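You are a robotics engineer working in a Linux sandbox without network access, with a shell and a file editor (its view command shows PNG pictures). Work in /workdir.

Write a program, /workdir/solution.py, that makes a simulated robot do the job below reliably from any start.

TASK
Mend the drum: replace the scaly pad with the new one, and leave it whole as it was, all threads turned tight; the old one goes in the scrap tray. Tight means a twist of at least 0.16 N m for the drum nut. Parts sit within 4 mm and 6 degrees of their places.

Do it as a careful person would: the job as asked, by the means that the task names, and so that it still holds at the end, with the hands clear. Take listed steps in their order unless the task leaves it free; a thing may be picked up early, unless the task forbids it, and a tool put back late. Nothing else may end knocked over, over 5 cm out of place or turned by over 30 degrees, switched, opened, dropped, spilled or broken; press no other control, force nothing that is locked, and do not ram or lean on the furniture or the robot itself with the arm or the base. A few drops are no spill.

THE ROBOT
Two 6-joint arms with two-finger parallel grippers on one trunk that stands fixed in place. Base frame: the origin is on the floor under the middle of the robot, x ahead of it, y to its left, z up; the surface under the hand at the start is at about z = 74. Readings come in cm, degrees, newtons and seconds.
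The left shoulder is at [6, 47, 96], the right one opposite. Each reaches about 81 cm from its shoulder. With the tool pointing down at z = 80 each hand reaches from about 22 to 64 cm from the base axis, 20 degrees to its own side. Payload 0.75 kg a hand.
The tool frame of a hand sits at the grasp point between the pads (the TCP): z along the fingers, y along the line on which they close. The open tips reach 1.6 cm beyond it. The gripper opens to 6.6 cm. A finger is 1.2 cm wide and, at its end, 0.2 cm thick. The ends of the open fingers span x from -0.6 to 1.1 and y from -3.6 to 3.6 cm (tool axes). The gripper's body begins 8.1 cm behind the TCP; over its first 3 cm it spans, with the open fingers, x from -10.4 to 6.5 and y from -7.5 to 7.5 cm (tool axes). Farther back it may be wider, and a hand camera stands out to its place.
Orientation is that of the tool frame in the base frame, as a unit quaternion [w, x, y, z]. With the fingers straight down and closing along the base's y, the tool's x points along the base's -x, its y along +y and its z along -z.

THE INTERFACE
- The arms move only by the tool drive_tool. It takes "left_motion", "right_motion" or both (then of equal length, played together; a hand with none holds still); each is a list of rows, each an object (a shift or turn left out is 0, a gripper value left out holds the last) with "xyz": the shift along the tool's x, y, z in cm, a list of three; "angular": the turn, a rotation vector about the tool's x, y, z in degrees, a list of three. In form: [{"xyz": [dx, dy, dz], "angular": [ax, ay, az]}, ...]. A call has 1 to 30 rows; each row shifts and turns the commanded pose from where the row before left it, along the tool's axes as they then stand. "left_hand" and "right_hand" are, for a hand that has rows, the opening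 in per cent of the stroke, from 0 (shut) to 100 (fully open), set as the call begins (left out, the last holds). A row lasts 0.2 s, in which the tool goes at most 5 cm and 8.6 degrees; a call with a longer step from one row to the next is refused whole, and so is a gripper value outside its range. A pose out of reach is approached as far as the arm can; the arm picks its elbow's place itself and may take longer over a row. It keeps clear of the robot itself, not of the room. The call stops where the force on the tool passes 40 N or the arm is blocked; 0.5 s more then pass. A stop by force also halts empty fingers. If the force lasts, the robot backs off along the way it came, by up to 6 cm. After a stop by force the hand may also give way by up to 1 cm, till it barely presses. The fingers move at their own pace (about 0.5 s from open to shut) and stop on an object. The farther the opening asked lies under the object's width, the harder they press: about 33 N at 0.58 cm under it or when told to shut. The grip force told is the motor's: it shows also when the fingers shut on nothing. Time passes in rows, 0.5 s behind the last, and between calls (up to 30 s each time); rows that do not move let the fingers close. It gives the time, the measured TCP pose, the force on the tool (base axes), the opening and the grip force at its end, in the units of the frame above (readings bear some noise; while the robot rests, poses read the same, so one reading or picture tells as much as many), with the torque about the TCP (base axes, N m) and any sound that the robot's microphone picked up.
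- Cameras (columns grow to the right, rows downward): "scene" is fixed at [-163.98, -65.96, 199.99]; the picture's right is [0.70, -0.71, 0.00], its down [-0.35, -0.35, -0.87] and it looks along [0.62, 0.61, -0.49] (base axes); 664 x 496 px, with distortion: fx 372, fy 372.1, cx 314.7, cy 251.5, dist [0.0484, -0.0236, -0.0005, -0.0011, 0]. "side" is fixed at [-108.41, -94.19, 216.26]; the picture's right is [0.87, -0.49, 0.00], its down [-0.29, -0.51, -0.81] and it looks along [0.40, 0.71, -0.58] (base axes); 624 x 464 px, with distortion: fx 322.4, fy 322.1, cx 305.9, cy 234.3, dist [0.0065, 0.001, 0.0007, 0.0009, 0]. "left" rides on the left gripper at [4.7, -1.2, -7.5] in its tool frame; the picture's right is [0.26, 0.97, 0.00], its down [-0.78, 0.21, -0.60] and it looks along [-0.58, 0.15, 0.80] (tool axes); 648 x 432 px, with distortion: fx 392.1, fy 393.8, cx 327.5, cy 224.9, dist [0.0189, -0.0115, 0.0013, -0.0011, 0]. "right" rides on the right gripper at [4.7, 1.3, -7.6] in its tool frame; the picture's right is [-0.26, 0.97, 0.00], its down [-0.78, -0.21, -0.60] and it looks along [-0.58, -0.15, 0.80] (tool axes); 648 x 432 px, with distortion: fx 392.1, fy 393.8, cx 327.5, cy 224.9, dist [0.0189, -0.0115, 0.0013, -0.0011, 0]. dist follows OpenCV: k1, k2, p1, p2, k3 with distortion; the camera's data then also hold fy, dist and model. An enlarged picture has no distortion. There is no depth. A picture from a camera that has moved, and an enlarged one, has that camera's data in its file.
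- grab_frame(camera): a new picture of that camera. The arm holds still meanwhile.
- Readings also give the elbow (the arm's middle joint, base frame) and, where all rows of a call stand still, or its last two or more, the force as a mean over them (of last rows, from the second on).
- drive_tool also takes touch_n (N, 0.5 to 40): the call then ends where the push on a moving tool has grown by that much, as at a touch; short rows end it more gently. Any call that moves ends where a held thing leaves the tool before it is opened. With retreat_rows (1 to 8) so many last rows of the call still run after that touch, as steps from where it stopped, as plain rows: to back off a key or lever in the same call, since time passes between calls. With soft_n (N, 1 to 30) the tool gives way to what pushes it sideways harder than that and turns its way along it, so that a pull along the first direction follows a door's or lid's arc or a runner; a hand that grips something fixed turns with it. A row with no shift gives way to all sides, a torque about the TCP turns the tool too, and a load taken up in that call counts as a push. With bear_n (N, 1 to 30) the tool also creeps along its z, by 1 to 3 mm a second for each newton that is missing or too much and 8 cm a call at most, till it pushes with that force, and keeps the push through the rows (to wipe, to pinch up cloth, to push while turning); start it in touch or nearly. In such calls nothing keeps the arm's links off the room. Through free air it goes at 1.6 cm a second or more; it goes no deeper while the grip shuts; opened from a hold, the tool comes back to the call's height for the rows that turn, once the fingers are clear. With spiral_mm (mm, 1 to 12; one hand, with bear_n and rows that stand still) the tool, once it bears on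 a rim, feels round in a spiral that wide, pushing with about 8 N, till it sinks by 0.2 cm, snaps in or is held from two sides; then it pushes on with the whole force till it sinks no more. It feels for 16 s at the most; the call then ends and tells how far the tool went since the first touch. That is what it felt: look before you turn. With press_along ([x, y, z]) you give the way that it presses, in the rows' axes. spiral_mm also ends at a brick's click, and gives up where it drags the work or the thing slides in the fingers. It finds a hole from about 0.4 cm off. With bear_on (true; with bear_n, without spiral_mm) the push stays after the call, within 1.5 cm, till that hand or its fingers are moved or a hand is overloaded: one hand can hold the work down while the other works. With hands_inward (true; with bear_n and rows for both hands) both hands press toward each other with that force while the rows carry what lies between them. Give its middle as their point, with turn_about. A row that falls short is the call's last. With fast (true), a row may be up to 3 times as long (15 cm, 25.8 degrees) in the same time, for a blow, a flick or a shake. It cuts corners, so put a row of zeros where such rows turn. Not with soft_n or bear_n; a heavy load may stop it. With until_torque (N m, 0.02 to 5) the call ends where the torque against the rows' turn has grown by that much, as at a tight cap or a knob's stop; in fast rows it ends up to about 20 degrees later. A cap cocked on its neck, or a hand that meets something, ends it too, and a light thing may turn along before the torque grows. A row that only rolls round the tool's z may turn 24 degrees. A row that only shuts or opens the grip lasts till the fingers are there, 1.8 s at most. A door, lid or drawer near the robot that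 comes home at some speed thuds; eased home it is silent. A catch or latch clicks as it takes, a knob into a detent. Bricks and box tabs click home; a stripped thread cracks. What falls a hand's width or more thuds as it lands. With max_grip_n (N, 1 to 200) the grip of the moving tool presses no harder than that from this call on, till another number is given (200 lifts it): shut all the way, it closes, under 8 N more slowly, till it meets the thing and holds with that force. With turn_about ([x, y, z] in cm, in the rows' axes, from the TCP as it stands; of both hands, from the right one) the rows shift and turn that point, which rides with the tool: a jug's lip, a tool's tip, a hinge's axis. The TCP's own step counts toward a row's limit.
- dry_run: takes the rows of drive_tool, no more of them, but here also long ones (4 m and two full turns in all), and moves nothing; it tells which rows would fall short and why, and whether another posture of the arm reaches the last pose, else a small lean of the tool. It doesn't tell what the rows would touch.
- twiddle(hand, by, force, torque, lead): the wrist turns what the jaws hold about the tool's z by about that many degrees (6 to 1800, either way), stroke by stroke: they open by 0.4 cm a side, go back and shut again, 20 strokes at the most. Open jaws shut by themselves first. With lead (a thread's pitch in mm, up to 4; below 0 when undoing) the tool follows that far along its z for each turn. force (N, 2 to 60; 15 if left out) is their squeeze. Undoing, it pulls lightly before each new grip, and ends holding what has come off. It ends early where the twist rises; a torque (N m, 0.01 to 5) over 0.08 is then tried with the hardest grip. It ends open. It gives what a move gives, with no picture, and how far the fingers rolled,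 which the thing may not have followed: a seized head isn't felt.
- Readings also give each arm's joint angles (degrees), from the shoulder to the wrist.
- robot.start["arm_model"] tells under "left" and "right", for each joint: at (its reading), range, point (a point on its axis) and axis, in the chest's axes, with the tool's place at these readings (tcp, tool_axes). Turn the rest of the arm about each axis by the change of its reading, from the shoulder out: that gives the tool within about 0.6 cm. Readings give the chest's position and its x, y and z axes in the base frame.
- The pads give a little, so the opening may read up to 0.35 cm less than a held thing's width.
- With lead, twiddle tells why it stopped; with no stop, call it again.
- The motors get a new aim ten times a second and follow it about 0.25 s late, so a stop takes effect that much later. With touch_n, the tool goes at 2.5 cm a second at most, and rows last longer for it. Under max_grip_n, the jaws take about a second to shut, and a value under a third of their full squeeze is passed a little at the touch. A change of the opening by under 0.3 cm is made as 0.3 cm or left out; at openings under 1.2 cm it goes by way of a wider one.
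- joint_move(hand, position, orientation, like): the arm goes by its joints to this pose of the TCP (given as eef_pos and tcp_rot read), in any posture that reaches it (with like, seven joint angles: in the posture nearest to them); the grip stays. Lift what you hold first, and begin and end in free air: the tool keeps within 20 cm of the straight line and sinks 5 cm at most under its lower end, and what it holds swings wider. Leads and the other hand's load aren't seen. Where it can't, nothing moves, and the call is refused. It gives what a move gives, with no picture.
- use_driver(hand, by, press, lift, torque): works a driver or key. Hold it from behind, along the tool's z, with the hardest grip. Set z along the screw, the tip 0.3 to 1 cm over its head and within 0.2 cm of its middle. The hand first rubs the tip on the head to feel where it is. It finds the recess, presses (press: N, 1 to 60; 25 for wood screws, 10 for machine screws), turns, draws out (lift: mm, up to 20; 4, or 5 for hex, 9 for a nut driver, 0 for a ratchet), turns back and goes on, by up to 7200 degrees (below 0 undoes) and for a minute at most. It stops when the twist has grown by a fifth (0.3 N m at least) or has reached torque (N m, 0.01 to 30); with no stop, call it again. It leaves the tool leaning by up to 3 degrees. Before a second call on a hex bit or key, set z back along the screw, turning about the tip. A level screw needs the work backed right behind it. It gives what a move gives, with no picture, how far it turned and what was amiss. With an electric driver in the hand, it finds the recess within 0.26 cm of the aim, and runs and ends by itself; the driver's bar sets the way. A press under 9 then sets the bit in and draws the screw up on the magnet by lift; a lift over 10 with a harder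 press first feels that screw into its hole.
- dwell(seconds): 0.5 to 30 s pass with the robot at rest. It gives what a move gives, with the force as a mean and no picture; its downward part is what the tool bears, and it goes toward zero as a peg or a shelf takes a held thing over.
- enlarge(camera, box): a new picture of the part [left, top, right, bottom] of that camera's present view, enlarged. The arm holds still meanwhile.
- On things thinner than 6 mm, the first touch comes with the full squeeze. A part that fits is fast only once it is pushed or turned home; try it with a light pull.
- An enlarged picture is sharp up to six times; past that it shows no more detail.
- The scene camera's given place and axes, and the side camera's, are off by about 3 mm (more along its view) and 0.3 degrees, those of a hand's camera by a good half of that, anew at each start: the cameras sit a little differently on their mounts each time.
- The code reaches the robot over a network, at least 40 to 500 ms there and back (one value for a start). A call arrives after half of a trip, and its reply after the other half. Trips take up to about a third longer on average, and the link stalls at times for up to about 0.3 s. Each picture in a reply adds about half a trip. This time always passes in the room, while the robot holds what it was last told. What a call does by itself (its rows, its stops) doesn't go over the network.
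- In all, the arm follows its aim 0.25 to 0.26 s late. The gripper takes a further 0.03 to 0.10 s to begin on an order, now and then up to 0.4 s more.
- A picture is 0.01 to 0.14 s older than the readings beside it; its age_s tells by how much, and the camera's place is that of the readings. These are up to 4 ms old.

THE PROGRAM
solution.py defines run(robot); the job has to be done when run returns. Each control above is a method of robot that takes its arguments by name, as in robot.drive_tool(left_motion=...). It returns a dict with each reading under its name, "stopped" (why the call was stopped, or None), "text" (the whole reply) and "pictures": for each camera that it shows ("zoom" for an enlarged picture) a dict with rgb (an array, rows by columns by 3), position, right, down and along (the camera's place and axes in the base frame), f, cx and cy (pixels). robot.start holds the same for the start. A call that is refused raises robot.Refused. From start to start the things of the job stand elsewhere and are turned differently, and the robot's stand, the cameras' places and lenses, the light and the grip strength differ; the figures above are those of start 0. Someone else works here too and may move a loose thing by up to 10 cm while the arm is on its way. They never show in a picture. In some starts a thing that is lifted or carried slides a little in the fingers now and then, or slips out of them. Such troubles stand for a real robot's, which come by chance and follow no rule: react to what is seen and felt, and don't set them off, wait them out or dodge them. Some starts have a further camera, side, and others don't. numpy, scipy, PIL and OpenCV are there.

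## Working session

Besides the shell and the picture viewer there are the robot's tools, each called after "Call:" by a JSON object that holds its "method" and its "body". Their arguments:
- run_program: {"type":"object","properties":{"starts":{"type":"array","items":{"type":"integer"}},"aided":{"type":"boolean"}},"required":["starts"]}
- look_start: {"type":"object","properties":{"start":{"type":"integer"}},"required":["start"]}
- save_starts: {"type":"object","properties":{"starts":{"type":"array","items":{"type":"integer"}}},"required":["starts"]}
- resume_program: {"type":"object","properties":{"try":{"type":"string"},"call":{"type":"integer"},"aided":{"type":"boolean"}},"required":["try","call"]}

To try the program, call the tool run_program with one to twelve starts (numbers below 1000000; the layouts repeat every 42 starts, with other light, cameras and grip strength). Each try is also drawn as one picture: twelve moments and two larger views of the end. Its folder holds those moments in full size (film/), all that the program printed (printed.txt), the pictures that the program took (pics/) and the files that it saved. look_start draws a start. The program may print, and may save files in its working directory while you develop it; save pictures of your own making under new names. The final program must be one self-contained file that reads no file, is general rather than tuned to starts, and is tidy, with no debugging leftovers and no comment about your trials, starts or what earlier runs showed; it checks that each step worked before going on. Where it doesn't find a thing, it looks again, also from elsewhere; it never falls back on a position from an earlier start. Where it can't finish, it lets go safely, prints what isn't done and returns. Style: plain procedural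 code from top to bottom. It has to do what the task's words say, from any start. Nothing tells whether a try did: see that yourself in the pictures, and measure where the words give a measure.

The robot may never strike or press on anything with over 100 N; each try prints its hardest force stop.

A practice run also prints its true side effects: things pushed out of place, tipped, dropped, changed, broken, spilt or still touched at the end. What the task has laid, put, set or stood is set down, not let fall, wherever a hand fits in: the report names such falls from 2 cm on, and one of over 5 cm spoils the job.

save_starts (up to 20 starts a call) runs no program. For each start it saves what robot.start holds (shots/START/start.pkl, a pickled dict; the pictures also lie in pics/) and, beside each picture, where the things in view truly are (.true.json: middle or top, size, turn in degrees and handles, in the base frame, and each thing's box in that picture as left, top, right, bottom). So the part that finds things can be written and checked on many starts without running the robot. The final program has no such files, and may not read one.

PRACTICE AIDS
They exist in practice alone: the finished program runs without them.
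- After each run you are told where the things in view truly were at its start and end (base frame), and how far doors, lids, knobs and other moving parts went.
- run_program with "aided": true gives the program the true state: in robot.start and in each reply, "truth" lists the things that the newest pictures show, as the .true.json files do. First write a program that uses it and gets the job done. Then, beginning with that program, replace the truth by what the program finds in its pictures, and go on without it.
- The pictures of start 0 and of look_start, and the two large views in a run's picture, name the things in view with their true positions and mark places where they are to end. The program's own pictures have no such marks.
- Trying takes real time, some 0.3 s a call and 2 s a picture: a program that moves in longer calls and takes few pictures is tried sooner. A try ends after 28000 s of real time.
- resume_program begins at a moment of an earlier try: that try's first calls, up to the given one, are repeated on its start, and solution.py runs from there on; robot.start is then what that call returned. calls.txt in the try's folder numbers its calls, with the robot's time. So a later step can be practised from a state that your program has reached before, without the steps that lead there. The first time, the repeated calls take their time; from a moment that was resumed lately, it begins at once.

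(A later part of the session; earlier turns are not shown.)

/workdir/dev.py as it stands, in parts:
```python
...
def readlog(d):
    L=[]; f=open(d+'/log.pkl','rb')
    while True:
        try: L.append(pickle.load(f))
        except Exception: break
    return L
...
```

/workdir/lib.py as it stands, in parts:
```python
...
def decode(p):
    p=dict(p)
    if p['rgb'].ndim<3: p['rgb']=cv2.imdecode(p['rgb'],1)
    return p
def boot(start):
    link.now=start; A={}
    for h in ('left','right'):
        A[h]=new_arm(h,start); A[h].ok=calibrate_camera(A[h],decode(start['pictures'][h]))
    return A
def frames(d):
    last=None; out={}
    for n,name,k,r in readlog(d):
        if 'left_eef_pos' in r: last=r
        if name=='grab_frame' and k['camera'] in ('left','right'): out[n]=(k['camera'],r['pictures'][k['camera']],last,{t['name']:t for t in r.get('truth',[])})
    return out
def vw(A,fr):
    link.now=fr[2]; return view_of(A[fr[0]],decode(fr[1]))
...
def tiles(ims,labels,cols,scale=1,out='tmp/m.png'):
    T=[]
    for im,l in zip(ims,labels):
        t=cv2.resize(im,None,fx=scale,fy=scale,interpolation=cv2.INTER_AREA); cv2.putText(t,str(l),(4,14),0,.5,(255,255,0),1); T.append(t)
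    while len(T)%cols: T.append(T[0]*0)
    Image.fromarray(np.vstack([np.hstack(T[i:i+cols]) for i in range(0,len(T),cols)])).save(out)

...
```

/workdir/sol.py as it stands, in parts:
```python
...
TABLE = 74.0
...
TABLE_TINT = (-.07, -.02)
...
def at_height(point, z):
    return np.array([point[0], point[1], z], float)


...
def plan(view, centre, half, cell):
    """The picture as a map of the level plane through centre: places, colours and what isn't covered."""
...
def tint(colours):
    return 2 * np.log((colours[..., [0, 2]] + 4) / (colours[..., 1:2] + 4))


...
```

```bash
cd /workdir; for r in 017 018 019 020 021; do echo "=========== $r"; awk '/^def run\(rb\)/{p=1} p' runs/${r}_start1/solution.py | cut -c1-360; done; grep -h -A8 '^def strokes\|^def stroke\|^def screw' runs/02*_start1/solution.py runs/01*_start1/solution.py | cut -c1-300 | head -40
```

```text
=========== 017
def run(rb):
    setup(rb, [36.5, -6, 0]); restore()
    h = 'left'; R = true(h)[1]
    grip(h, 55); p = true(h)[0]; fine(h, p - 4 * R[:, 2], R, .3, .5, n=2); go(h, p - 12 * R[:, 2], R); tr(robot.grab_frame(camera='right'), 'new pad', 'drum cage')
    go(h, c + 94 * Z - 13 * ev(-60), rz(-60) @ ry(-60) @ DOWN, left_hand=100)
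    h = 'right'; R = rz(53) @ DOWN
    go(h, c + 101 * Z, R); robot.grab_frame(camera=h); robot.grab_frame(camera='left')
    P = np.array([36.45, -58.35, 76.85]); R = rz(-20) @ DOWN
    go(h, P + 24 * Z, R); go(h, P + 6 * Z, R); robot.grab_frame(camera=h); fine(h, P + 2.5 * Z, R, .1, .3); fine(h, P, R, .1, .15); grip(h, 0, max_grip_n=200); robot.grab_frame(camera=h)
    go(h, P + 24 * Z, R); R = rz(53) @ DOWN; go(h, c + 101.5 * Z, R); fine(h, c + 100 * Z, R); t = thing('end wheel', 'left'); robot.grab_frame(camera=h); zoom('left', c + 96 * Z, 100)
    G = true(h)[0] + c - t['centre']; print(t, G)
    for o in [(0, 0), (.15, 0), (.3, 0), (-.15, 0), (-.3, 0), (0, .15), (0, .3), (0, -.15), (0, -.3)]:
        fine(h, G + [o[0], o[1], 95.6 + 1.4 + .4], R, .04, .15, quiet=True); print(o, end=' '); dive(h, 1.2); tr(robot.grab_frame(camera='left'), 'end wheel', 'drum cage'); dive(h, -1.3)
=========== 018
def run(rb):
    setup(rb, [36.5, -6, 0]); restore(); h = 'right'; R = rz(53) @ ry(-1) @ DOWN
    fine(h, [36.52, -6.04, 98.6], R); t = thing('end wheel', 'left'); G = true(h)[0] + c - t['centre']; print(t, G)
    for o in [(0, 0), (.15, 0), (.3, 0), (-.15, 0), (-.3, 0), (0, .15), (0, .3), (0, -.15), (0, -.3)]:
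        fine(h, G + [o[0], o[1], 96.6], R, .04, .15, quiet=True); print(o, end=' '); dive(h, 1.); tr(robot.grab_frame(camera='left'), 'end wheel', 'drum cage'); undive(h, G[2] + 96.7)
=========== 019
def run(rb):
    setup(rb, [36.5, -6, 0]); restore(); h = 'right'; R = rz(53) @ DOWN
    for z in (96, 94.5, 93, 92.4): fine(h, [36.51, -6.08, z], R, .1, .3, n=3)
    dive(h, 1); tr(robot.grab_frame(camera='left'), 'end wheel', 'drum cage', 'new pad'); grip(h, 60); fine(h, c + 95 * Z, R, .2, .5, n=2); go(h, c + 100 * Z, R); tr(robot.grab_frame(camera=h), 'end wheel', 'drum cage', 'new pad')
    for name, P, half, seat in (('thrust collar', [23.5, -35, 77.0], .5, 91.9), ('drum nut', [23.5, -28, 76.9], .7, 93.9)):
        pick(h, np.array(P), R, 65); go(h, c + 101 * Z, R); fine(h, c + 100 * Z, R); robot.grab_frame(camera=h)
        fine(h, c + 98.3 * Z, R); robot.grab_frame(camera=h); t = thing(name, 'left'); G = true(h)[0] + c - t['centre']; print(t, G); zoom('left', c + 96 * Z, 50)
        fine(h, G + (95.6 + half + .4) * Z, R, .04, .15); dive(h, 1.); tr(robot.grab_frame(camera='left'), name, 'drum cage')
        for z in np.arange(94.6, seat + .3, -1.1): fine(h, G + z * Z, R, .1, .3, n=3)
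        dive(h, 2); tr(robot.grab_frame(camera='left'), name, 'drum cage')
        if name == 'drum nut': break
        grip(h, 60); fine(h, c + 96 * Z, R, .2, .5, n=2); go(h, c + 100 * Z, R); tr(robot.grab_frame(camera=h), name)
    for k in range(6):
        roll(h, 25); print(tz(h), push(h), true(h)[0], end=''); tr(robot.grab_frame(camera='left'), name, 'drum cage')
=========== 020
def run(rb):
    setup(rb, [36.5, -6, 0]); restore(); h = 'right'; R0 = rz(53) @ DOWN; R = rz(53) @ ry(7) @ DOWN
    for name, P, half, seat in (('thrust collar', [23.65, -34.85, 77.0], .5, 91.9), ('drum nut', [23.65, -27.85, 76.9], .7, 93.9)):
        pick(h, np.array(P), R, 55); go(h, c + 101 * Z, R); fine(h, c + 100 * Z, R); robot.grab_frame(camera=h)
        fine(h, c + 98.3 * Z, R); robot.grab_frame(camera=h); t = thing(name, 'left'); G = true(h)[0] + c - t['centre']; print(t, G); zoom('left', c + 96 * Z, 50)
        fine(h, G + (95.6 + half + .4) * Z, R, .04, .15); dive(h, 1.); tr(robot.grab_frame(camera='left'), name, 'drum cage')
        for z in np.arange(94.6, seat + .3, -1.1): fine(h, G + z * Z, R, .1, .3, n=3)
        dive(h, 2); tr(robot.grab_frame(camera='left'), name, 'drum cage')
        if name == 'drum nut': break
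        grip(h, 60); fine(h, c + 96 * Z, R, .2, .5, n=2); go(h, c + 100 * Z, R); tr(robot.grab_frame(camera=h), name)
    grip(h, 65); fine(h, c + 95.1 * Z, rz(53 + 150) @ DOWN, .2, .3, n=0); robot.grab_frame(camera=h); tr(zoom('left', c + 94 * Z, 50), name)
=========== 021
def run(rb):
    setup(rb, [36.5, -6, 0]); restore(); h = 'right'; name = 'drum nut'
    fine(h, c + 95.05 * Z, rz(53) @ DOWN); roll(h, -150); R = rz(53 + 150) @ DOWN; z = 95.0
    for k in range(9):
        fine(h, c + z * Z, R, .07, .15, quiet=True); grip(h, 0); log = []; a = 0; step = 48
        while a < 290:
            roll(h, step, -.125 * step / 360, per=12 if k > 5 else 24); a += step; log.append('%.2f' % tz(h))
            if tz(h) < -.13: step = 6
            elif k > 5: step = 12
            if tz(h) < -.33: break
        print(k, ' '.join(log), push(h), true(h)[0], robot.r[h + '_opening'], end=''); tr(robot.grab_frame(camera='left'), name, 'drum cage')
        done = tz(h) < -.33
        robot.drive_tool(right_motion=[{}] * 3, right_hand=65)
        if done: break
        roll(h, -a); z -= .125 * a / 360
    fine(h, c + 98 * Z, true(h)[1], .2, .5, n=2); roll(h, 150 - a); tr(robot.grab_frame(camera=h), name, 'drum cage', 'thrust collar', 'end wheel')
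```

```bash
cd /workdir; for r in 008 009 010 011; do d=$(ls -d runs/${r}_* | head -1); echo "=========== $d"; awk '/^def run\(rb\)/{p=1} p' $d/solution.py | cut -c1-360; done; echo; cat runs/021_start1/printed.txt | cut -c1-250; cat runs/011_start1/printed.txt | cut -c1-200 | head -50
```

```text
=========== runs/008_start1
def run(rb):
    setup(rb, [36.5, -6, 0])
    E['right'] = Rot.from_rotvec([.55, .51, 1.68], degrees=True).as_matrix(), np.array([0.03, 0.26, -0.38])
    E['left'] = Rot.from_rotvec([-1.68, .93, .95], degrees=True).as_matrix(), np.array([-0.17, -0.18, 0.3])
    h = 'right'; R = rz(53) @ DOWN
    print(list(rb.start['pictures']))
    rb.start['pictures']['left'] = robot.grab_frame(camera='left')['pictures']['left']
    rb.start['pictures']['right'] = robot.grab_frame(camera='right')['pictures']['right']
    go(h, c + [0, 0, 102], R)
    zoom('left', true(h)[0] - Z, 50)
    go(h, c + [-10, -14, 99], R)
    go(h, c + [-13, -15, 80], R, 2)
    robot.grab_frame(camera=h)
    rel(h, [0, 0, -4], 10, touch_n=4)
    tr(robot.grab_frame(camera=h), 'axle bush')
    grip(h, 60); go(h, c + [-13, -15, 84], R)
    tr(robot.grab_frame(camera=h), 'axle bush')
    go(h, c + [-10, -14, 99], R)
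    go(h, c + [0, 0, 99], R)
    go(h, c + [0, 0, 94.2], R, 6)
    robot.grab_frame(camera=h)
    zoom('left', c + [0, 0, 94], 50)
    for k in range(5):
        r = robot.twiddle(hand=h, by=-720, force=20, torque=.5, lead=-1.25)
        print(robot.n, extra(r), true(h)[0], r[h + '_opening'], r['clock'])
        tr(zoom('left', c + [0, 0, 94], 50), 'drum nut', 'end wheel', 'drum cage')
        if r[h + '_grip_force'] > 3: break
=========== runs/009_start5
def run(rb):
    setup(rb)
    h = 'right'; R = rz(55) @ DOWN; M = rb.start['arm_model'][h]
    go('left', [28, 28, 110], DOWN)
    P = c + [0, 0, 99.] - 1.5 * ev(55)
    go(h, P, R)
    q = Rot.from_matrix(R).as_quat()
    r = robot.joint_move(hand=h, position=P.tolist(), orientation=[q[3], q[0], q[1], q[2]])
    print(extra(r), pose(r, h)[0] - P, r['clock'])
    q0 = ik(M, r[h + '_joint angles'], P, R); st = [P.copy(), R.copy()]
    def path(qs):
        rows = []
        for q in qs:
            p1, R1 = fk(M, q)[:2]
            rows.append({'xyz': (st[1].T @ (p1 - st[0])).tolist(), 'angular': rv(st[1].T @ R1).tolist()}); st[:] = p1, R1
        r = robot.drive_tool(**{h + '_motion': rows})
        return (ik(M, r[h + '_joint angles'], *pose(r, h)) - q0)[IDX]
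    for j, a in ((0, .15), (1, .25), (2, .25), (4, .15)):
        out = []
        for k in [1, 2, 3, 4, 5, 6, 5, 4, 3, 2, 1, 0, -1, -2, -3, -2, -1, 0]:
            q = q0.copy(); q[IDX[j]] += k * a
            e = path([q]); out.append('%.2f:%.2f' % (k * a, e[j]))
        print(j, ' '.join(out), e)
    rng = np.random.default_rng(0)
    A = np.array([.7, 1.3, 1.3, .6, .7, .6])
    for per in (1, 2, 3):
        for t in range(4):
            q = q0.copy(); q[IDX] += rng.uniform(-1, 1, 6) * [1, 2, 3, 1, 2, 1]; path([q, q]); e0 = path([q0])
            qs = []; n = 28 // per
            for k in range(n):
                q = q0.copy(); q[IDX] += A * (1 - k / n) * (-1) ** k * [1, 1, -1, 1, 1, 1]; qs += [q] * per
            e = path(qs + [q0]); print(per, e0, '->', e, pose(robot.r, h)[0] - P)
=========== runs/010_start2
def run(rb):
    setup(rb)
    d = {h: np.hypot(*(c[:2] - [6, y])) for h, y in (('left', 47), ('right', -47))}
    h = min(d, key=d.get); sg = 1 if h == 'right' else -1; o = 'left' if h == 'right' else 'right'
    az = np.degrees(np.arctan2(c[1] + 47 * sg, c[0] - 6)); M = rb.start['arm_model'][h]
    go(o, [28, 28 * sg, 110], DOWN)
    rng = np.random.default_rng(0); data = []
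    for P, R in ((c + [0, 0, 100.] - 3 * ev(az), rz(az) @ ry(-5) @ DOWN), (c + [-8, -17 * sg, 96.], rz(az) @ DOWN)):
        go(h, P, R)
        qc = ik(M, robot.r[h + '_joint angles'], P, R); q0 = qc.copy(); st = [P.copy(), R.copy()]
        for i in range(50):
            qc = qc.copy(); qc[IDX] += rng.normal(0, 1, 6) * rng.choice([.1, .3, .6], 6) - .15 * (qc - q0)[IDX]
            p1, R1 = fk(M, qc)[:2]
            r = robot.drive_tool(**{h + '_motion': [{'xyz': (st[1].T @ (p1 - st[0])).tolist(), 'angular': rv(st[1].T @ R1).tolist()}, {}]}); st[:] = p1, R1
            data.append((qc, r[h + '_joint angles'], pose(r, h), r['clock'], r[h + '_ft_force'], r[h + '_wrist_torque']))
    pickle.dump((M, data), open('walk.pkl', 'wb'))
=========== runs/011_start1
def run(rb):
    setup(rb, [36.5, -6, 0]); print(list(rb.start)[-4:]); restore()
    h = 'right'; R = rz(53) @ DOWN
    go(h, c + [0, 0, 94.6], R)
    go(h, c + [0, 0, 94.6], R, right_hand=70)
    roll(h, 150); R = rz(53 - 150) @ DOWN
    print(robot.r[h + '_joint angles'])
    fine(h, c + [0, 0, 94.2], R)
    grip(h, 0, max_grip_n=200)
    out = []
    for k in range(14):
        r = roll(h, -1.5); out.append('%.1f:%.2f' % (r[h + '_joint angles'][6], tz(h)))
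    print(' '.join(out)); tr(robot.grab_frame(camera=h), 'drum nut', 'end wheel', 'drum cage')
    a = 279; z = 94.2
    for k in range(13):
        r = roll(h, -a, .125 * a / 360); z += .125 * a / 360
        print(robot.n, true(h)[0], r[h + '_opening'], '%.2f' % tz(h), r[h + '_joint angles'][6], extra(r))
        tr(zoom('left', c + [0, 0, 93.5], 50), 'drum nut', 'end wheel', 'drum cage')
        r = robot.drive_tool(right_motion=[{}], right_hand=65)
        a = 300; roll(h, a)
        fine(h, c + [0, 0, z], R, .08, .15)
        r = robot.drive_tool(right_motion=[{}], right_hand=0, max_grip_n=20)

5 fine right [36.46 -6.   95.05] 0.15/-0.02 0.09/1.59 0.09/0.28 0.04/0.00 [-0.09 -0.15 -0.02]
10 grip 2.84 33.4 [36.44 -5.9  94.98] []
0 -0.08 -0.09 -0.09 -0.06 -0.07 -0.11 -0.05 4.947758943238581 [36.48 -5.9  94.9 ] 2.72    [('drum nut', [36.4, -6.1, 93.8], 0, 35.0), ('drum cage', [36.4, -6.1, 85.5], 0, -91.0)]
27 grip 2.84 32.9 [36.54 -5.92 94.85] []
1 -0.04 -0.10 -0.10 -0.08 -0.04 -0.10 -0.06 2.163990505658435 [36.61 -5.81 94.71] 2.68    [('drum nut', [36.5, -6.0, 93.7], 0, 81.0), ('drum cage', [36.5, -6.0, 85.5], 0, -93.0)]
41 grip 2.84 33.3 [36.41 -6.01 94.84] []
2 -0.10 -0.13 -0.11 -0.09 -0.06 -0.08 -0.08 -0.061426906468279044 [36.44 -5.81 94.82] 2.68    [('drum nut', [36.4, -5.9, 93.7], 0, 127.0), ('drum cage', [36.4, -6.0, 85.6], 0, -93.0)]
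58 grip 2.8 33.3 [36.46 -5.94 94.72] []
3 -0.09 -0.08 -0.06 -0.10 -0.10 -0.07 -0.08 0.3952182587206615 [36.53 -5.85 94.7 ] 2.68    [('drum nut', [36.5, -5.9, 93.6], 0, 173.0), ('drum cage', [36.5, -6.0, 85.6], 0, -93.0)]
72 grip 2.8 32.6 [36.49 -5.99 94.47] []
4 -0.08 -0.04 -0.10 -0.07 -0.10 -0.08 -0.11 0.22210642196462524 [36.5  -5.97 94.47] 2.68    [('drum nut', [36.5, -6.0, 93.5], 0, -143.0), ('drum cage', [36.5, -6.0, 85.6], 0, -93.0)]
89 grip 2.8 33.0 [36.48 -5.89 94.34] []
5 -0.10 -0.06 -0.10 -0.08 -0.03 -0.08 -0.12 5.1593166211901735 [36.56 -5.92 94.24] 2.68    [('drum nut', [36.6, -5.9, 93.3], 0, -98.0), ('drum cage', [36.5, -6.0, 85.5], 0, -93.0)]
102 grip 2.8 33.3 [36.53 -6.03 94.32] []
6 -0.08 -0.06 -0.08 -0.06 -0.06 -0.12 -0.08 -0.05 -0.04 -0.06 -0.08 -0.07 -0.06 -0.08 -0.09 -0.06 -0.08 -0.04 -0.19 -0.27 -0.31 -0.39 -1.1637132364507672 [36.51 -5.86 94.27] 2.68    [('drum nut', [36.4, -6.1, 93.2], 0, -10.0), ('drum cage', [36.4, -6
128 fine right [36.37 -5.98 97.76] 0.04/3.69 0.20/0.67 0.13/0.24 [-0.21 -0.42  0.16]
    [('end wheel', [36.5, -6.0, 90.0], 0, -95.0), ('thrust collar', [36.6, -6.0, 91.9], 0, -91.0), ('drum nut', [36.5, -6.0, 93.1], 0, -9.0), ('drum cage', [36.5, -6.0, 85.5], 0, -92.0)]
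['chest axes', 'truth', 'pictures', 'arm_model']
3 right [36.92 -5.71 95.02] err [0.42 0.28 0.42] 0 [-0.3, 0.9, 2.0] 4.0 0.1
4 right [36.72 -6.12 94.37] err [ 0.21 -0.13 -0.22] 0 [-0.8, 1.0, 1.1] 4.6 0.0
[53.3, 32.7, 0.0, 63.7, -0.8, 84.2, 151.7]
13 fine right [36.52 -5.97 94.14] 0.21/-0.15 0.12/-0.07 0.07/0.01 0.06/0.03 0.11/0.07 0.11/0.08 0.11/0.03 0.27/0.08 0.04/0.06 [-0.07 -0.54  0.08]
14 grip 2.88 33.7 [36.48 -6.1  94.17] []
151.1:0.13 150.0:0.27 148.3:0.35 146.9:0.35 145.4:0.39 144.0:0.35 142.6:0.39 140.9:0.34 139.5:0.35 137.8:0.29 136.2:0.28 134.9:0.24 133.4:0.25 132.0:0.25
    [('end wheel', [36.4, -6.1, 90.1], 1, -87.0), ('drum nut', [36.4, -6.2, 93.2], 1, -70.0), ('drum cage', [36.5, -6.1, 85.6], 1, -87.0)]
30 [36.42 -6.09 94.29] 2.88 0.06 -147.3 []
    [('end wheel', [36.5, -6.1, 90.1], 1, -88.0), ('drum nut', [36.5, -6.2, 93.3], 1, -148.0), ('drum cage', [36.5, -6.1, 85.6], 1, -88.0)]
37 fine right [36.49 -6.03 94.27] 0.14/-0.04 0.08/-0.05 0.13/0.12 0.13/-0.24 0.03/0.03 [ 0.12 -0.23 -0.49]
39 [36.39 -6.1  94.34] 2.88 0.05 -147.6 []
    [('end wheel', [36.5, -6.1, 90.1], 1, -88.0), ('drum nut', [36.5, -6.2, 93.4], 1, 149.0), ('drum cage', [36.5, -6.1, 85.6], 1, -88.0)]
47 fine right [36.57 -6.05 94.47] 0.16/0.20 0.11/0.18 0.14/-0.03 0.11/-0.10 0.16/-0.06 0.08/-0.07 [ 0.05  0.02 -0.08]
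49 [36.46 -6.04 94.58] 2.72 0.05 -146.9 []
    [('end wheel', [36.6, -6.1, 90.1], 1, -88.0), ('drum nut', [36.7, -6.1, 93.5], 1, 90.0), ('drum cage', [36.6, -6.1, 85.6], 1, -88.0)]
66 fine right [36.49 -5.97 94.5 ] 0.22/0.03 0.10/0.08 0.14/0.07 0.10/0.05 0.04/-0.15 0.06/0.26 0.04/-0.19 0.10/-0.05 0.15/-0.06 0.04/0.41 0.11/0.02 0.20/-0.07 0.34/0.26 0.11/0.03 0.03/0.01 [-0.04 -0.0
68 [36.43 -5.9  94.68] 2.88 0.06 -146.9 []
    [('end wheel', [36.5, -6.0, 90.0], 0, -87.0), ('drum nut', [36.6, -6.0, 93.6], 0, 31.0), ('drum cage', [36.5, -6.0, 85.5], 0, -87.0)]
74 fine right [36.52 -6.03 94.63] 0.22/-0.33 0.23/0.21 0.11/0.07 0.03/-0.02 [ 0.05  0.02 -0.08]
76 [36.46 -5.81 94.83] 2.88 0.05 -147.1 []
    [('end wheel', [36.5, -5.9, 90.0], 0, -87.0), ('drum nut', [36.6, -6.0, 93.7], 0, -33.0), ('drum cage', [36.5, -6.0, 85.5], 0, -87.0)]
82 fine right [36.51 -5.97 94.67] 0.26/-0.24 0.37/0.52 0.15/-0.39 0.03/0.05 [-0.36 -0.03 -0.08]
84 [36.39 -5.95 94.78] 2.72 0.07 -147.1 []
    [('end wheel', [36.4, -6.0, 90.0], 0, -88.0), ('drum nut', [36.5, -6.1, 93.8], 0, -92.0), ('drum cage', [36.5, -6.0, 85.5], 0, -87.0)]
88 fine right [36.53 -6.01 94.76] 0.11/0.03 0.03/0.06 [-0.26  0.21  0.56]
90 [36.48 -6.02 94.93] 2.92 0.08 -146.5 []
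    [('end wheel', [36.5, -6.1, 90.1], 1, -87.0), ('drum nut', [36.6, -6.2, 93.9], 1, -152.0), ('drum cage', [36.5, -6.1, 85.6], 1, -87.0)]
94 fine right [36.54 -6.04 94.94] 0.09/-0.02 0.06/-0.02 [-0.26  0.21  0.56]
96 [36.53 -5.96 95.17] 2.88 0.02 -146.6 []
    [('end wheel', [36.5, -6.0, 90.0], 0, -88.0), ('drum nut', [36.5, -6.1, 94.1], 1, 147.0), ('drum cage', [36.5, -6.0, 85.5], 0, -88.0)]
100 fine right [36.5  -6.02 94.98] 0.07/-0.16 0.02/0.05 [-0.3  -0.28  0.33]
102 [36.43 -5.93 94.93] 2.72 0.05 -146.5 []
    [('end wheel', [36.5, -6.0, 90.0], 0, -88.0), ('drum nut', [36.6, -6.0, 94.0], 0, 88.0), ('drum cage', [36.5, -6.0, 85.5], 0, -88.0)]
110 fine right [36.49 -5.95 95.18] 0.11/0.34 0.21/-0.18 0.16/-0.06 0.13/0.01 0.10/-0.03 0.06/-0.05 [-0.53 -0.18 -0.41]
112 [36.58 -5.79 95.47] 2.92 0.08 -147.6 []
    [('end wheel', [36.5, -6.0, 90.0], 0, -88.0), ('drum nut', [36.6, -6.0, 94.1], 0, 29.0), ('drum cage', [36.5, -6.0, 85.5], 0, -88.0)]
129 fine right [36.43 -5.99 95.22] 0.24/-0.04 0.16/-0.02 0.16/0.08 0.14/-0.35 0.16/-0.10 0.15/0.19 0.10/-0.07 0.05/0.20 0.13/0.14 0.10/-0.28 0.12/-0.00 0.12/-0.01 0.08/0.04 0.29/0.05 0.07/0.02 [ 0.06 
131 [36.38 -5.84 95.46] 2.88 0.07 -147.2 []
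    [('end wheel', [36.4, -6.0, 90.0], 0, -88.0), ('drum nut', [36.5, -6.0, 94.2], 0, -32.0), ('drum cage', [36.5, -6.0, 85.5], 0, -88.0)]
137 fine right [36.51 -6.06 95.35] 0.25/-0.31 0.14/0.21 0.08/0.13 0.06/-0.01 [ 0.06  0.18 -0.01]
139 [36.51 -5.8  95.77] 2.72 0.08 -147.1 []
    [('end wheel', [36.6, -6.0, 90.0], 0, -88.0), ('drum nut', [36.6, -5.9, 94.2], 1, -91.0), ('drum cage', [36.5, -6.0, 85.5], 0, -88.0)]
144 fine right [36.48 -5.98 95.52] 0.13/-0.41 0.13/0.32 0.03/-0.08 [0.06 0.18 0.24]
146 [36.49 -5.9  95.93] 2.88 0.03 -147.1 []
    [('end wheel', [36.5, -6.1, 90.0], 0, -88.0), ('drum nut', [36.6, -6.0, 94.3], 1, -151.0), ('drum cage', [36.5, -6.0, 85.5], 0, -88.0)]
151 fine right [36.52 -6.01 95.51] 0.15/-0.39 0.14/0.10 0.03/0.04 [0.07 0.35 0.4 ]
```

View /workdir/runs/022_start1/film.png

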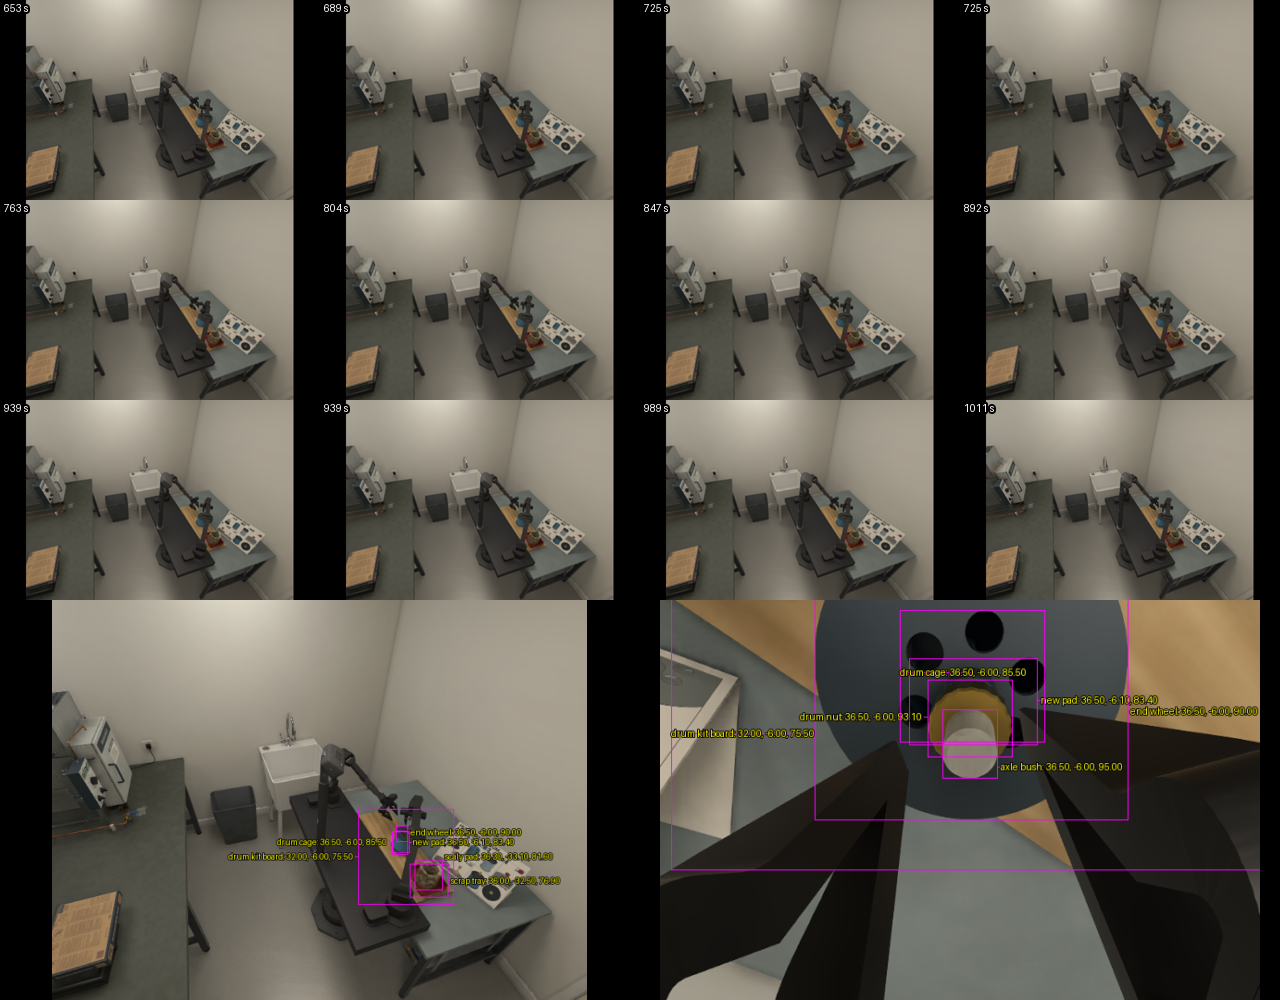

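```bash
cd /workdir; for r in 006 007; do d=$(ls -d runs/${r}_* | head -1); echo "=========== $d"; awk '/^def run\(rb\)/{p=1} p' $d/solution.py | cut -c1-300; cat $d/printed.txt | tail -32 | cut -c1-220; done; awk '/^TRACE_ENTER/{p=1} /development wrapper/{p=0} p' runs/023_start0/solution.py
```

```text
=========== runs/006_start1
1 left [ 29.34   6.01 101.65] err [-0.16 -0.11 -0.35] 0 [0.5, -3.0, 0.5] 6.6 0.2
2 left [29.94  4.95 96.05] err [-0.06 -0.31  1.05] 0 [1.3, 0.0, 1.5] 6.6 0.1
4 right [35.39 -7.54 99.95] err [ 0.09  0.06 -0.05] 1 [-3.8, -5.0, -2.5] 6.6 0.1
[ 0.01  0.23 -0.39  0.53  0.49  1.66] 0.07722822648638154
11 right [36.48 -6.11 95.72] err [-0.03 -0.11 -0.27] 5 [-2.4, -2.6, -1.0] 4.0 0.0
14 grip 1.56 19.8 [36.47 -6.05 95.74] []
    [('axle bush', [36.5, -6.0, 95.0], 0, -90.0)]
17 right [36.6  -5.92 96.2 ] err [ 0.11  0.08 -0.3 ] 1 [1.5, 2.8, -2.4] 1.56 19.8
19 right [36.48 -6.06 96.63] err [-0.02 -0.06 -0.36] 1 [-0.2, -0.7, -6.5] 1.56 19.4
21 right [36.61 -5.81 98.05] err [0.11 0.2  0.55] 1 [4.7, 5.6, -2.8] 1.56 19.8
23 right [36.52 -6.07 98.57] err [ 0.01 -0.07  0.58] 1 [-2.4, -4.1, -6.4] 1.56 19.4
25 right [36.6 -6.  99.4] err [0.1  0.   0.41] 1 [-5.4, -5.9, -5.9] 1.56 19.3
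    [('axle bush', [36.6, -6.0, 98.6], 1, -89.0)]
29 right [ 26.9  -19.81  98.66] err [ 0.41  0.18 -0.33] 0 [2.4, 3.3, -3.0] 1.56 19.2
32 stopped in row 5 (right hand): the force on the tool passed its limit at 52 N (the readings are from after the stop); the commanded pose is now the measured one ['heard: pop', 'stops so far: 1, the hardest at 52 N', '
32 right [ 25.99 -19.01  93.95] err [ 2.46  3.05 13.94] 0 [1.0, 0.0, -2.3] 0.28 0.1
34 None ['stops so far: 2, the hardest at 52 N']
34 right [ 26.71 -18.15  89.77] err [ 3.21  3.87 12.56] 0 [-2.1, -6.8, 22.0] 0.0 12.3
35 grip 1.0 0.0 [ 27.3  -17.64  91.34] ["right hand out of reach, approached as far as the arm can: row 1 (row 1: the arm can't take that pose from this posture; short by 0.0 cm and 5.0 degrees)", 'stops so far: 2, the h
36 stopped in row 3 (right hand): the force on the tool passed its limit at 40 N (the readings are from after the stop); the commanded pose is now the measured one ['stops so far: 3, the hardest at 52 N', 'stopped in row
36 right [ 26.73 -17.44  90.54] err [3.31 4.53 6.52] 0 [-2.7, 3.0, 2.5] 2.68 0.1
    [('axle bush', [27.3, -13.6, 94.5], 20, 3.0)]
38 None ['stops so far: 3, the hardest at 52 N']
38 right [ 26.95 -20.46  98.67] err [ 0.44 -0.47 -0.32] 0 [-1.7, -1.0, -0.9] 1.0 0.1
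39 None ['stops so far: 3, the hardest at 52 N']
39 right [36.85 -6.15 99.41] err [ 0.34 -0.16  0.42] 0 [-4.8, -5.8, -1.8] 1.0 0.0
40 None ['stops so far: 3, the hardest at 52 N']
40 right [36.64 -5.54 94.82] err [0.15 0.46 0.52] 0 [1.5, 1.9, 0.9] 1.0 0.1
42 ['stops so far: 3, the hardest at 52 N', 'fingers rolled: 0.0', 'strokes: 0', 'stopped: the jaws are shut, and hold nothing'] [36.59 -5.52 94.69] 0.0
    [('end wheel', [26.9, -15.5, 89.7], 22, -90.0), ('drum nut', [26.8, -14.4, 92.6], 22, -95.0), ('drum cage', [27.1, -17.2, 85.5], 22, -95.0)]
=========== runs/007_start1
def run(rb):
    setup(rb)
    h = 'right'; R = rz(53) @ DOWN
    go('right', [30, -25, 108], R)
    RL = rz(-60) @ ry(-25) @ DOWN
    go('left', c + 99 * Z - 8 * ev(-60), RL, 2); calib('left')
    RL = rz(-60) @ ry(-60) @ DOWN
    go('left', c + 98 * Z - 14 * ev(-60), RL, left_hand=0)
    go(h, c + 100 * Z - 2 * ev(53), R, 2); calib(h)
    robot.grab_frame(camera='left')
    go(h, c + 96.2 * Z, R, 6, right_hand=60)
    go('left', c + 92.5 * Z - 9 * ev(-60), RL)
    go('left', c + 92 * Z - 5 * ev(-60), RL, 3)
    rel('left', [0, 0, -2.5], 10, touch_n=6)
    for k in range(4): rel('left', [0, 0, -.5], 2)
    tr(robot.grab_frame(camera='left'), 'end wheel')
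    robot.enlarge(camera='scene', box=[400, 200, 540, 300])
    grip(h, 0, max_grip_n=30)
    for k in range(8):
        rel(h, [0, 0, .5], 2); print('      L', true('left')[0], robot.r['left_ft_force'])
    tr(robot.grab_frame(camera=h), 'axle bush', 'end wheel')
    rel('left', [0, 0, 4], 4)
    go('left', c + 96 * Z - 12 * ev(-60), rz(-60) @ ry(-50) @ DOWN, left_hand=100)
    zoom('left', c + 95.5 * Z, 50)
5 left [29.99  5.41 97.62] err [ 0.49 -0.71 -0.39] 0 [2.3, -4.3, -0.1] 0.0 25.9
7 right [ 35.06  -7.54 100.15] err [-0.24  0.06  0.15] 1 [-3.4, -4.9, -2.1] 6.6 0.0
fit right [ 0.03  0.26 -0.38  0.55  0.51  1.68] 0.0784216897385161
15 right [36.81 -5.9  96.19] err [ 0.31  0.09 -0.  ] 5 [3.0, 2.7, 0.4] 4.0 0.1
16 left [31.7   2.18 92.88] err [-0.3   0.37  0.39] 0 [-1.5, 3.3, 0.8] 0.0 25.8
19 left [34.06 -1.74 91.66] err [ 0.06 -0.06 -0.34] 2 [1.1, -2.7, -0.4] 0.0 25.9
20 rel left [34.26 -2.18 91.26] [-0.6, 0.3, 1.8] 0.0 ["stopped in row 10 (left hand): the force on the tool changed by as much as was asked; the commanded pose now lies on the row's line, as far along as the tool got"]
21 rel left [34.3  -2.19 91.35] [0.0, 0.6, 1.9] 0.0 []
22 rel left [34.37 -2.31 91.26] [-0.9, 1.6, 5.0] 0.0 []
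23 rel left [34.42 -2.44 91.27] [-0.3, 1.8, 6.3] 0.0 []
24 rel left [34.5  -2.59 91.24] [-0.6, 2.2, 9.0] 0.0 []
    [('end wheel', [36.5, -6.0, 90.0], 0, -90.0)]
27 grip 1.6 32.5 [36.62 -5.83 96.11] []
28 rel right [36.62 -5.86 96.12] [-1.5, -0.7, -5.3] 1.6 []
      L [34.52 -2.63 91.24] [-0.2, 2.8, 8.6]
29 rel right [36.53 -5.96 96.49] [-0.5, 1.1, -2.4] 1.6 ['heard: pop']
      L [34.53 -2.56 90.77] [1.2, -1.0, 8.4]
30 rel right [36.58 -5.94 97.08] [-0.8, -0.2, -3.7] 1.6 []
      L [34.51 -2.52 90.59] [-0.3, 0.3, 5.8]
31 rel right [36.59 -5.94 97.5 ] [-0.5, -0.1, -3.2] 1.6 []
      L [34.56 -2.58 90.89] [0.0, 0.2, 7.8]
32 rel right [36.56 -6.01 98.22] [-2.3, -3.0, -1.9] 1.6 []
      L [34.6  -2.66 91.14] [0.0, -0.3, 9.8]
33 rel right [36.59 -5.99 98.9 ] [-3.4, -5.0, -1.7] 1.6 []
      L [34.61 -2.66 91.21] [-0.5, 0.6, 7.6]
34 rel right [36.65 -5.95 99.61] [-3.7, -4.3, -3.1] 1.6 []
      L [34.61 -2.67 91.21] [-0.6, 0.2, 7.0]
35 rel right [ 36.63  -5.99 100.14] [-3.4, -5.5, -2.5] 1.6 []
      L [34.61 -2.67 91.21] [-0.2, 0.6, 8.0]
    [('end wheel', [36.5, -6.0, 90.0], 0, -90.0), ('axle bush', [36.5, -6.1, 99.0], 0, -90.0)]
37 rel left [34.23 -1.9  91.99] [1.1, -0.1, -2.8] 0.0 []
38 left [30.79  4.06 96.72] err [ 0.27 -0.35  0.71] 0 [2.0, -3.1, -1.5] 6.56 0.1
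TRACE_ENTER = ['calibrate']
def experiment(robot):
    arms = [new_arm(name, robot.start) for name in ('left', 'right')]
    for arm in arms: print(calibrate_camera(arm, robot.start['pictures'][arm.name]), arm.eye)
    for arm in arms: rest(arm)
    for arm in arms:
        calibrate(arms, arm)
        if stretch(arm, arm.drum + 13 * UP, pointing(bearing(arm, arm.drum), PITCH)) < 58.7:
            rot = pointing(bearing(arm, arm.drum), PITCH)
            go_over(arm, at_height(arm.drum, 102), rot)
            for z in (101.5, 100):
                settle(arm, at_height(arm.drum, z), rot)
                locate(look(arm), WHEEL, arm.drum, 2, ON_DRUM, stack([COLLAR, NUT, BUSH]))
            settle(arm, at_height(arm.drum, 101), rot)
            for i in range(10): heave(arm, -.3); note('load', load(arm), pose(arm)[0])
            for i in range(8): heave(arm, .5); note('load', load(arm), pose(arm)[0])
        rest(arm)
        for y in (48, 60): view_from(arm, np.array([38, y * arm.side, 74.]), -10, 40)
        view_from(arm, arm.drum * [1, 1, 0] + [0, 25 * arm.side, 80], -5, 42)
        P = np.array([36, 52 * arm.side, 80.]); rot = pointing(bearing(arm, P), PITCH)
        if arm.name == 'right':
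            go_over(arm, P, rot); settle(arm, P, rot)
            for i in range(10): heave(arm, -.3); note('load', load(arm), pose(arm)[0])
        rest(arm)
    print([(a.offset, a.drum) for a in arms], tru('end wheel'))
```

```bash
cd /workdir; cat > t6.py <<'E'
from lib import *
ims=[];lab=[]
for s in (0,3,26,31):
    d='runs/023_start%d'%s; L=readlog(d); F=frames(d)
    for n,name,k,r in L:
        if name=='grab_frame' and n in F and not r['where']:
            if F[n][2][F[n][0]+'_eef_pos'][2]>103: ims.append(decode(F[n][1])['rgb']); lab.append('%d:%d %s'%(s,n,F[n][0]))
print(len(ims)); tiles(ims,lab,6,.4)
E
python3 t6.py
```

```text
24
```

View /workdir/tmp/m.png

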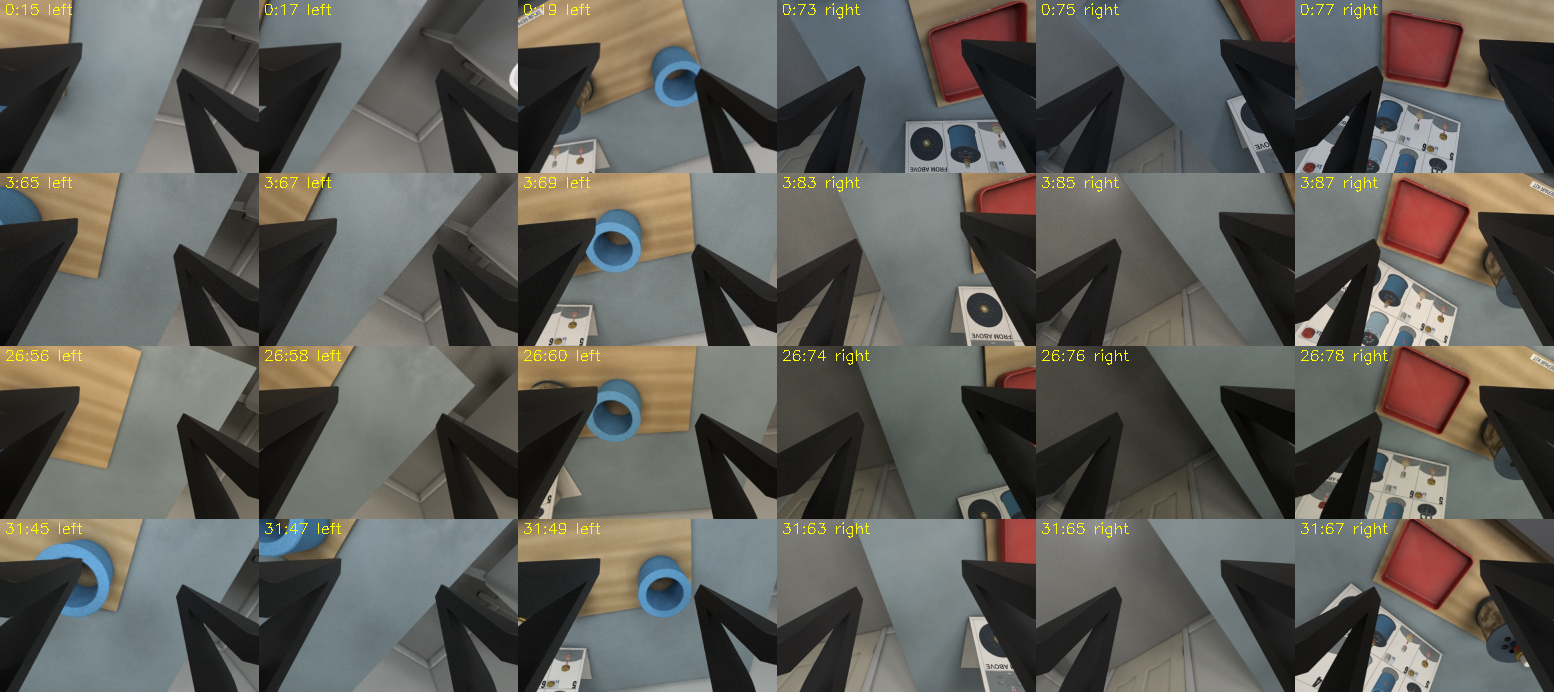

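```bash
cd /workdir; cat > src/e_survey.py <<'E'


# ---------------------------------------------------------------- the surroundings

def bare_table(views, centre):
    """A map round centre: its places, and how far from each the smooth, bare table top goes on."""
    bare, rough = 0, 0
    for view in views:
        places, colours, free = plan(view, centre, 24, .5)
        free = cv2.erode(free.astype(np.uint8), np.ones((3, 3))) > 0
        shades = np.log(colours + 4)
        slope = np.hypot(cv2.Sobel(shades, cv2.CV_32F, 1, 0), cv2.Sobel(shades, cv2.CV_32F, 0, 1)).max(2) / 8
        near = free & (np.linalg.norm(places - centre, axis=2) < 11) & (np.linalg.norm(tint(colours) - TABLE_TINT, axis=2) < .3)
        if near.sum() > 100:
            alike = np.linalg.norm(tint(colours) - np.median(tint(colours)[near], axis=0), axis=2) < .08
            bare, rough = bare | (free & alike), rough | (free & (slope > .014))
    bare = np.pad(np.uint8(bare & ~rough + np.zeros(places.shape[:2], int))[1:-1, 1:-1], 1)
    return places, .5 * cv2.distanceTransform(cv2.medianBlur(bare, 3), cv2.DIST_L2, 5)
E
cat > t6.py <<'E'
from lib import *
def setarms(A,r):
    for h,a in r['arms'].items():
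        A[h].offset=a['offset']; A[h].drum=a['drum']
ims=[];lab=[]
for s in (0,3,4,26,29,31):
    d='runs/023_start%d'%s; L=readlog(d); F=frames(d); A=boot(L[0][3]); V={'left':[],'right':[]}
    for n,name,k,r in L:
        if name=='grab_frame' and n in F and not r['where'] and F[n][2][F[n][0]+'_eef_pos'][2]>103:
            setarms(A,r); V[F[n][0]].append(vw(A,F[n]))
    for h in V:
        arm=A[h]; centre=at_height(arm.drum+[0,52*arm.side,0],TABLE)
        row=[]
        for v in V[h][:2]:
            pl,col,free=plan(v,centre,24,.5); row.append(((col/16)**2*free[...,None]).astype(np.uint8))
            sh=np.log(col+4); sl=np.hypot(cv2.Sobel(sh,cv2.CV_32F,1,0),cv2.Sobel(sh,cv2.CV_32F,0,1)).max(2)/8
            row.append(np.repeat(np.clip(sl*free*255/.03,0,255).astype(np.uint8)[...,None],3,2))
        pl,room=bare_table(V[h][:2],centre); row.append(np.repeat(np.clip((room>0)*60+room*18,0,255).astype(np.uint8)[...,None],3,2))
        ims.append(cv2.resize(np.hstack(row),None,fx=1.6,fy=1.6)); lab.append('%d %s %.1f'%(s,h,room.max()))
tiles(ims,lab,2,1)
E
python3 t6.py
```

```text
(no output)
```

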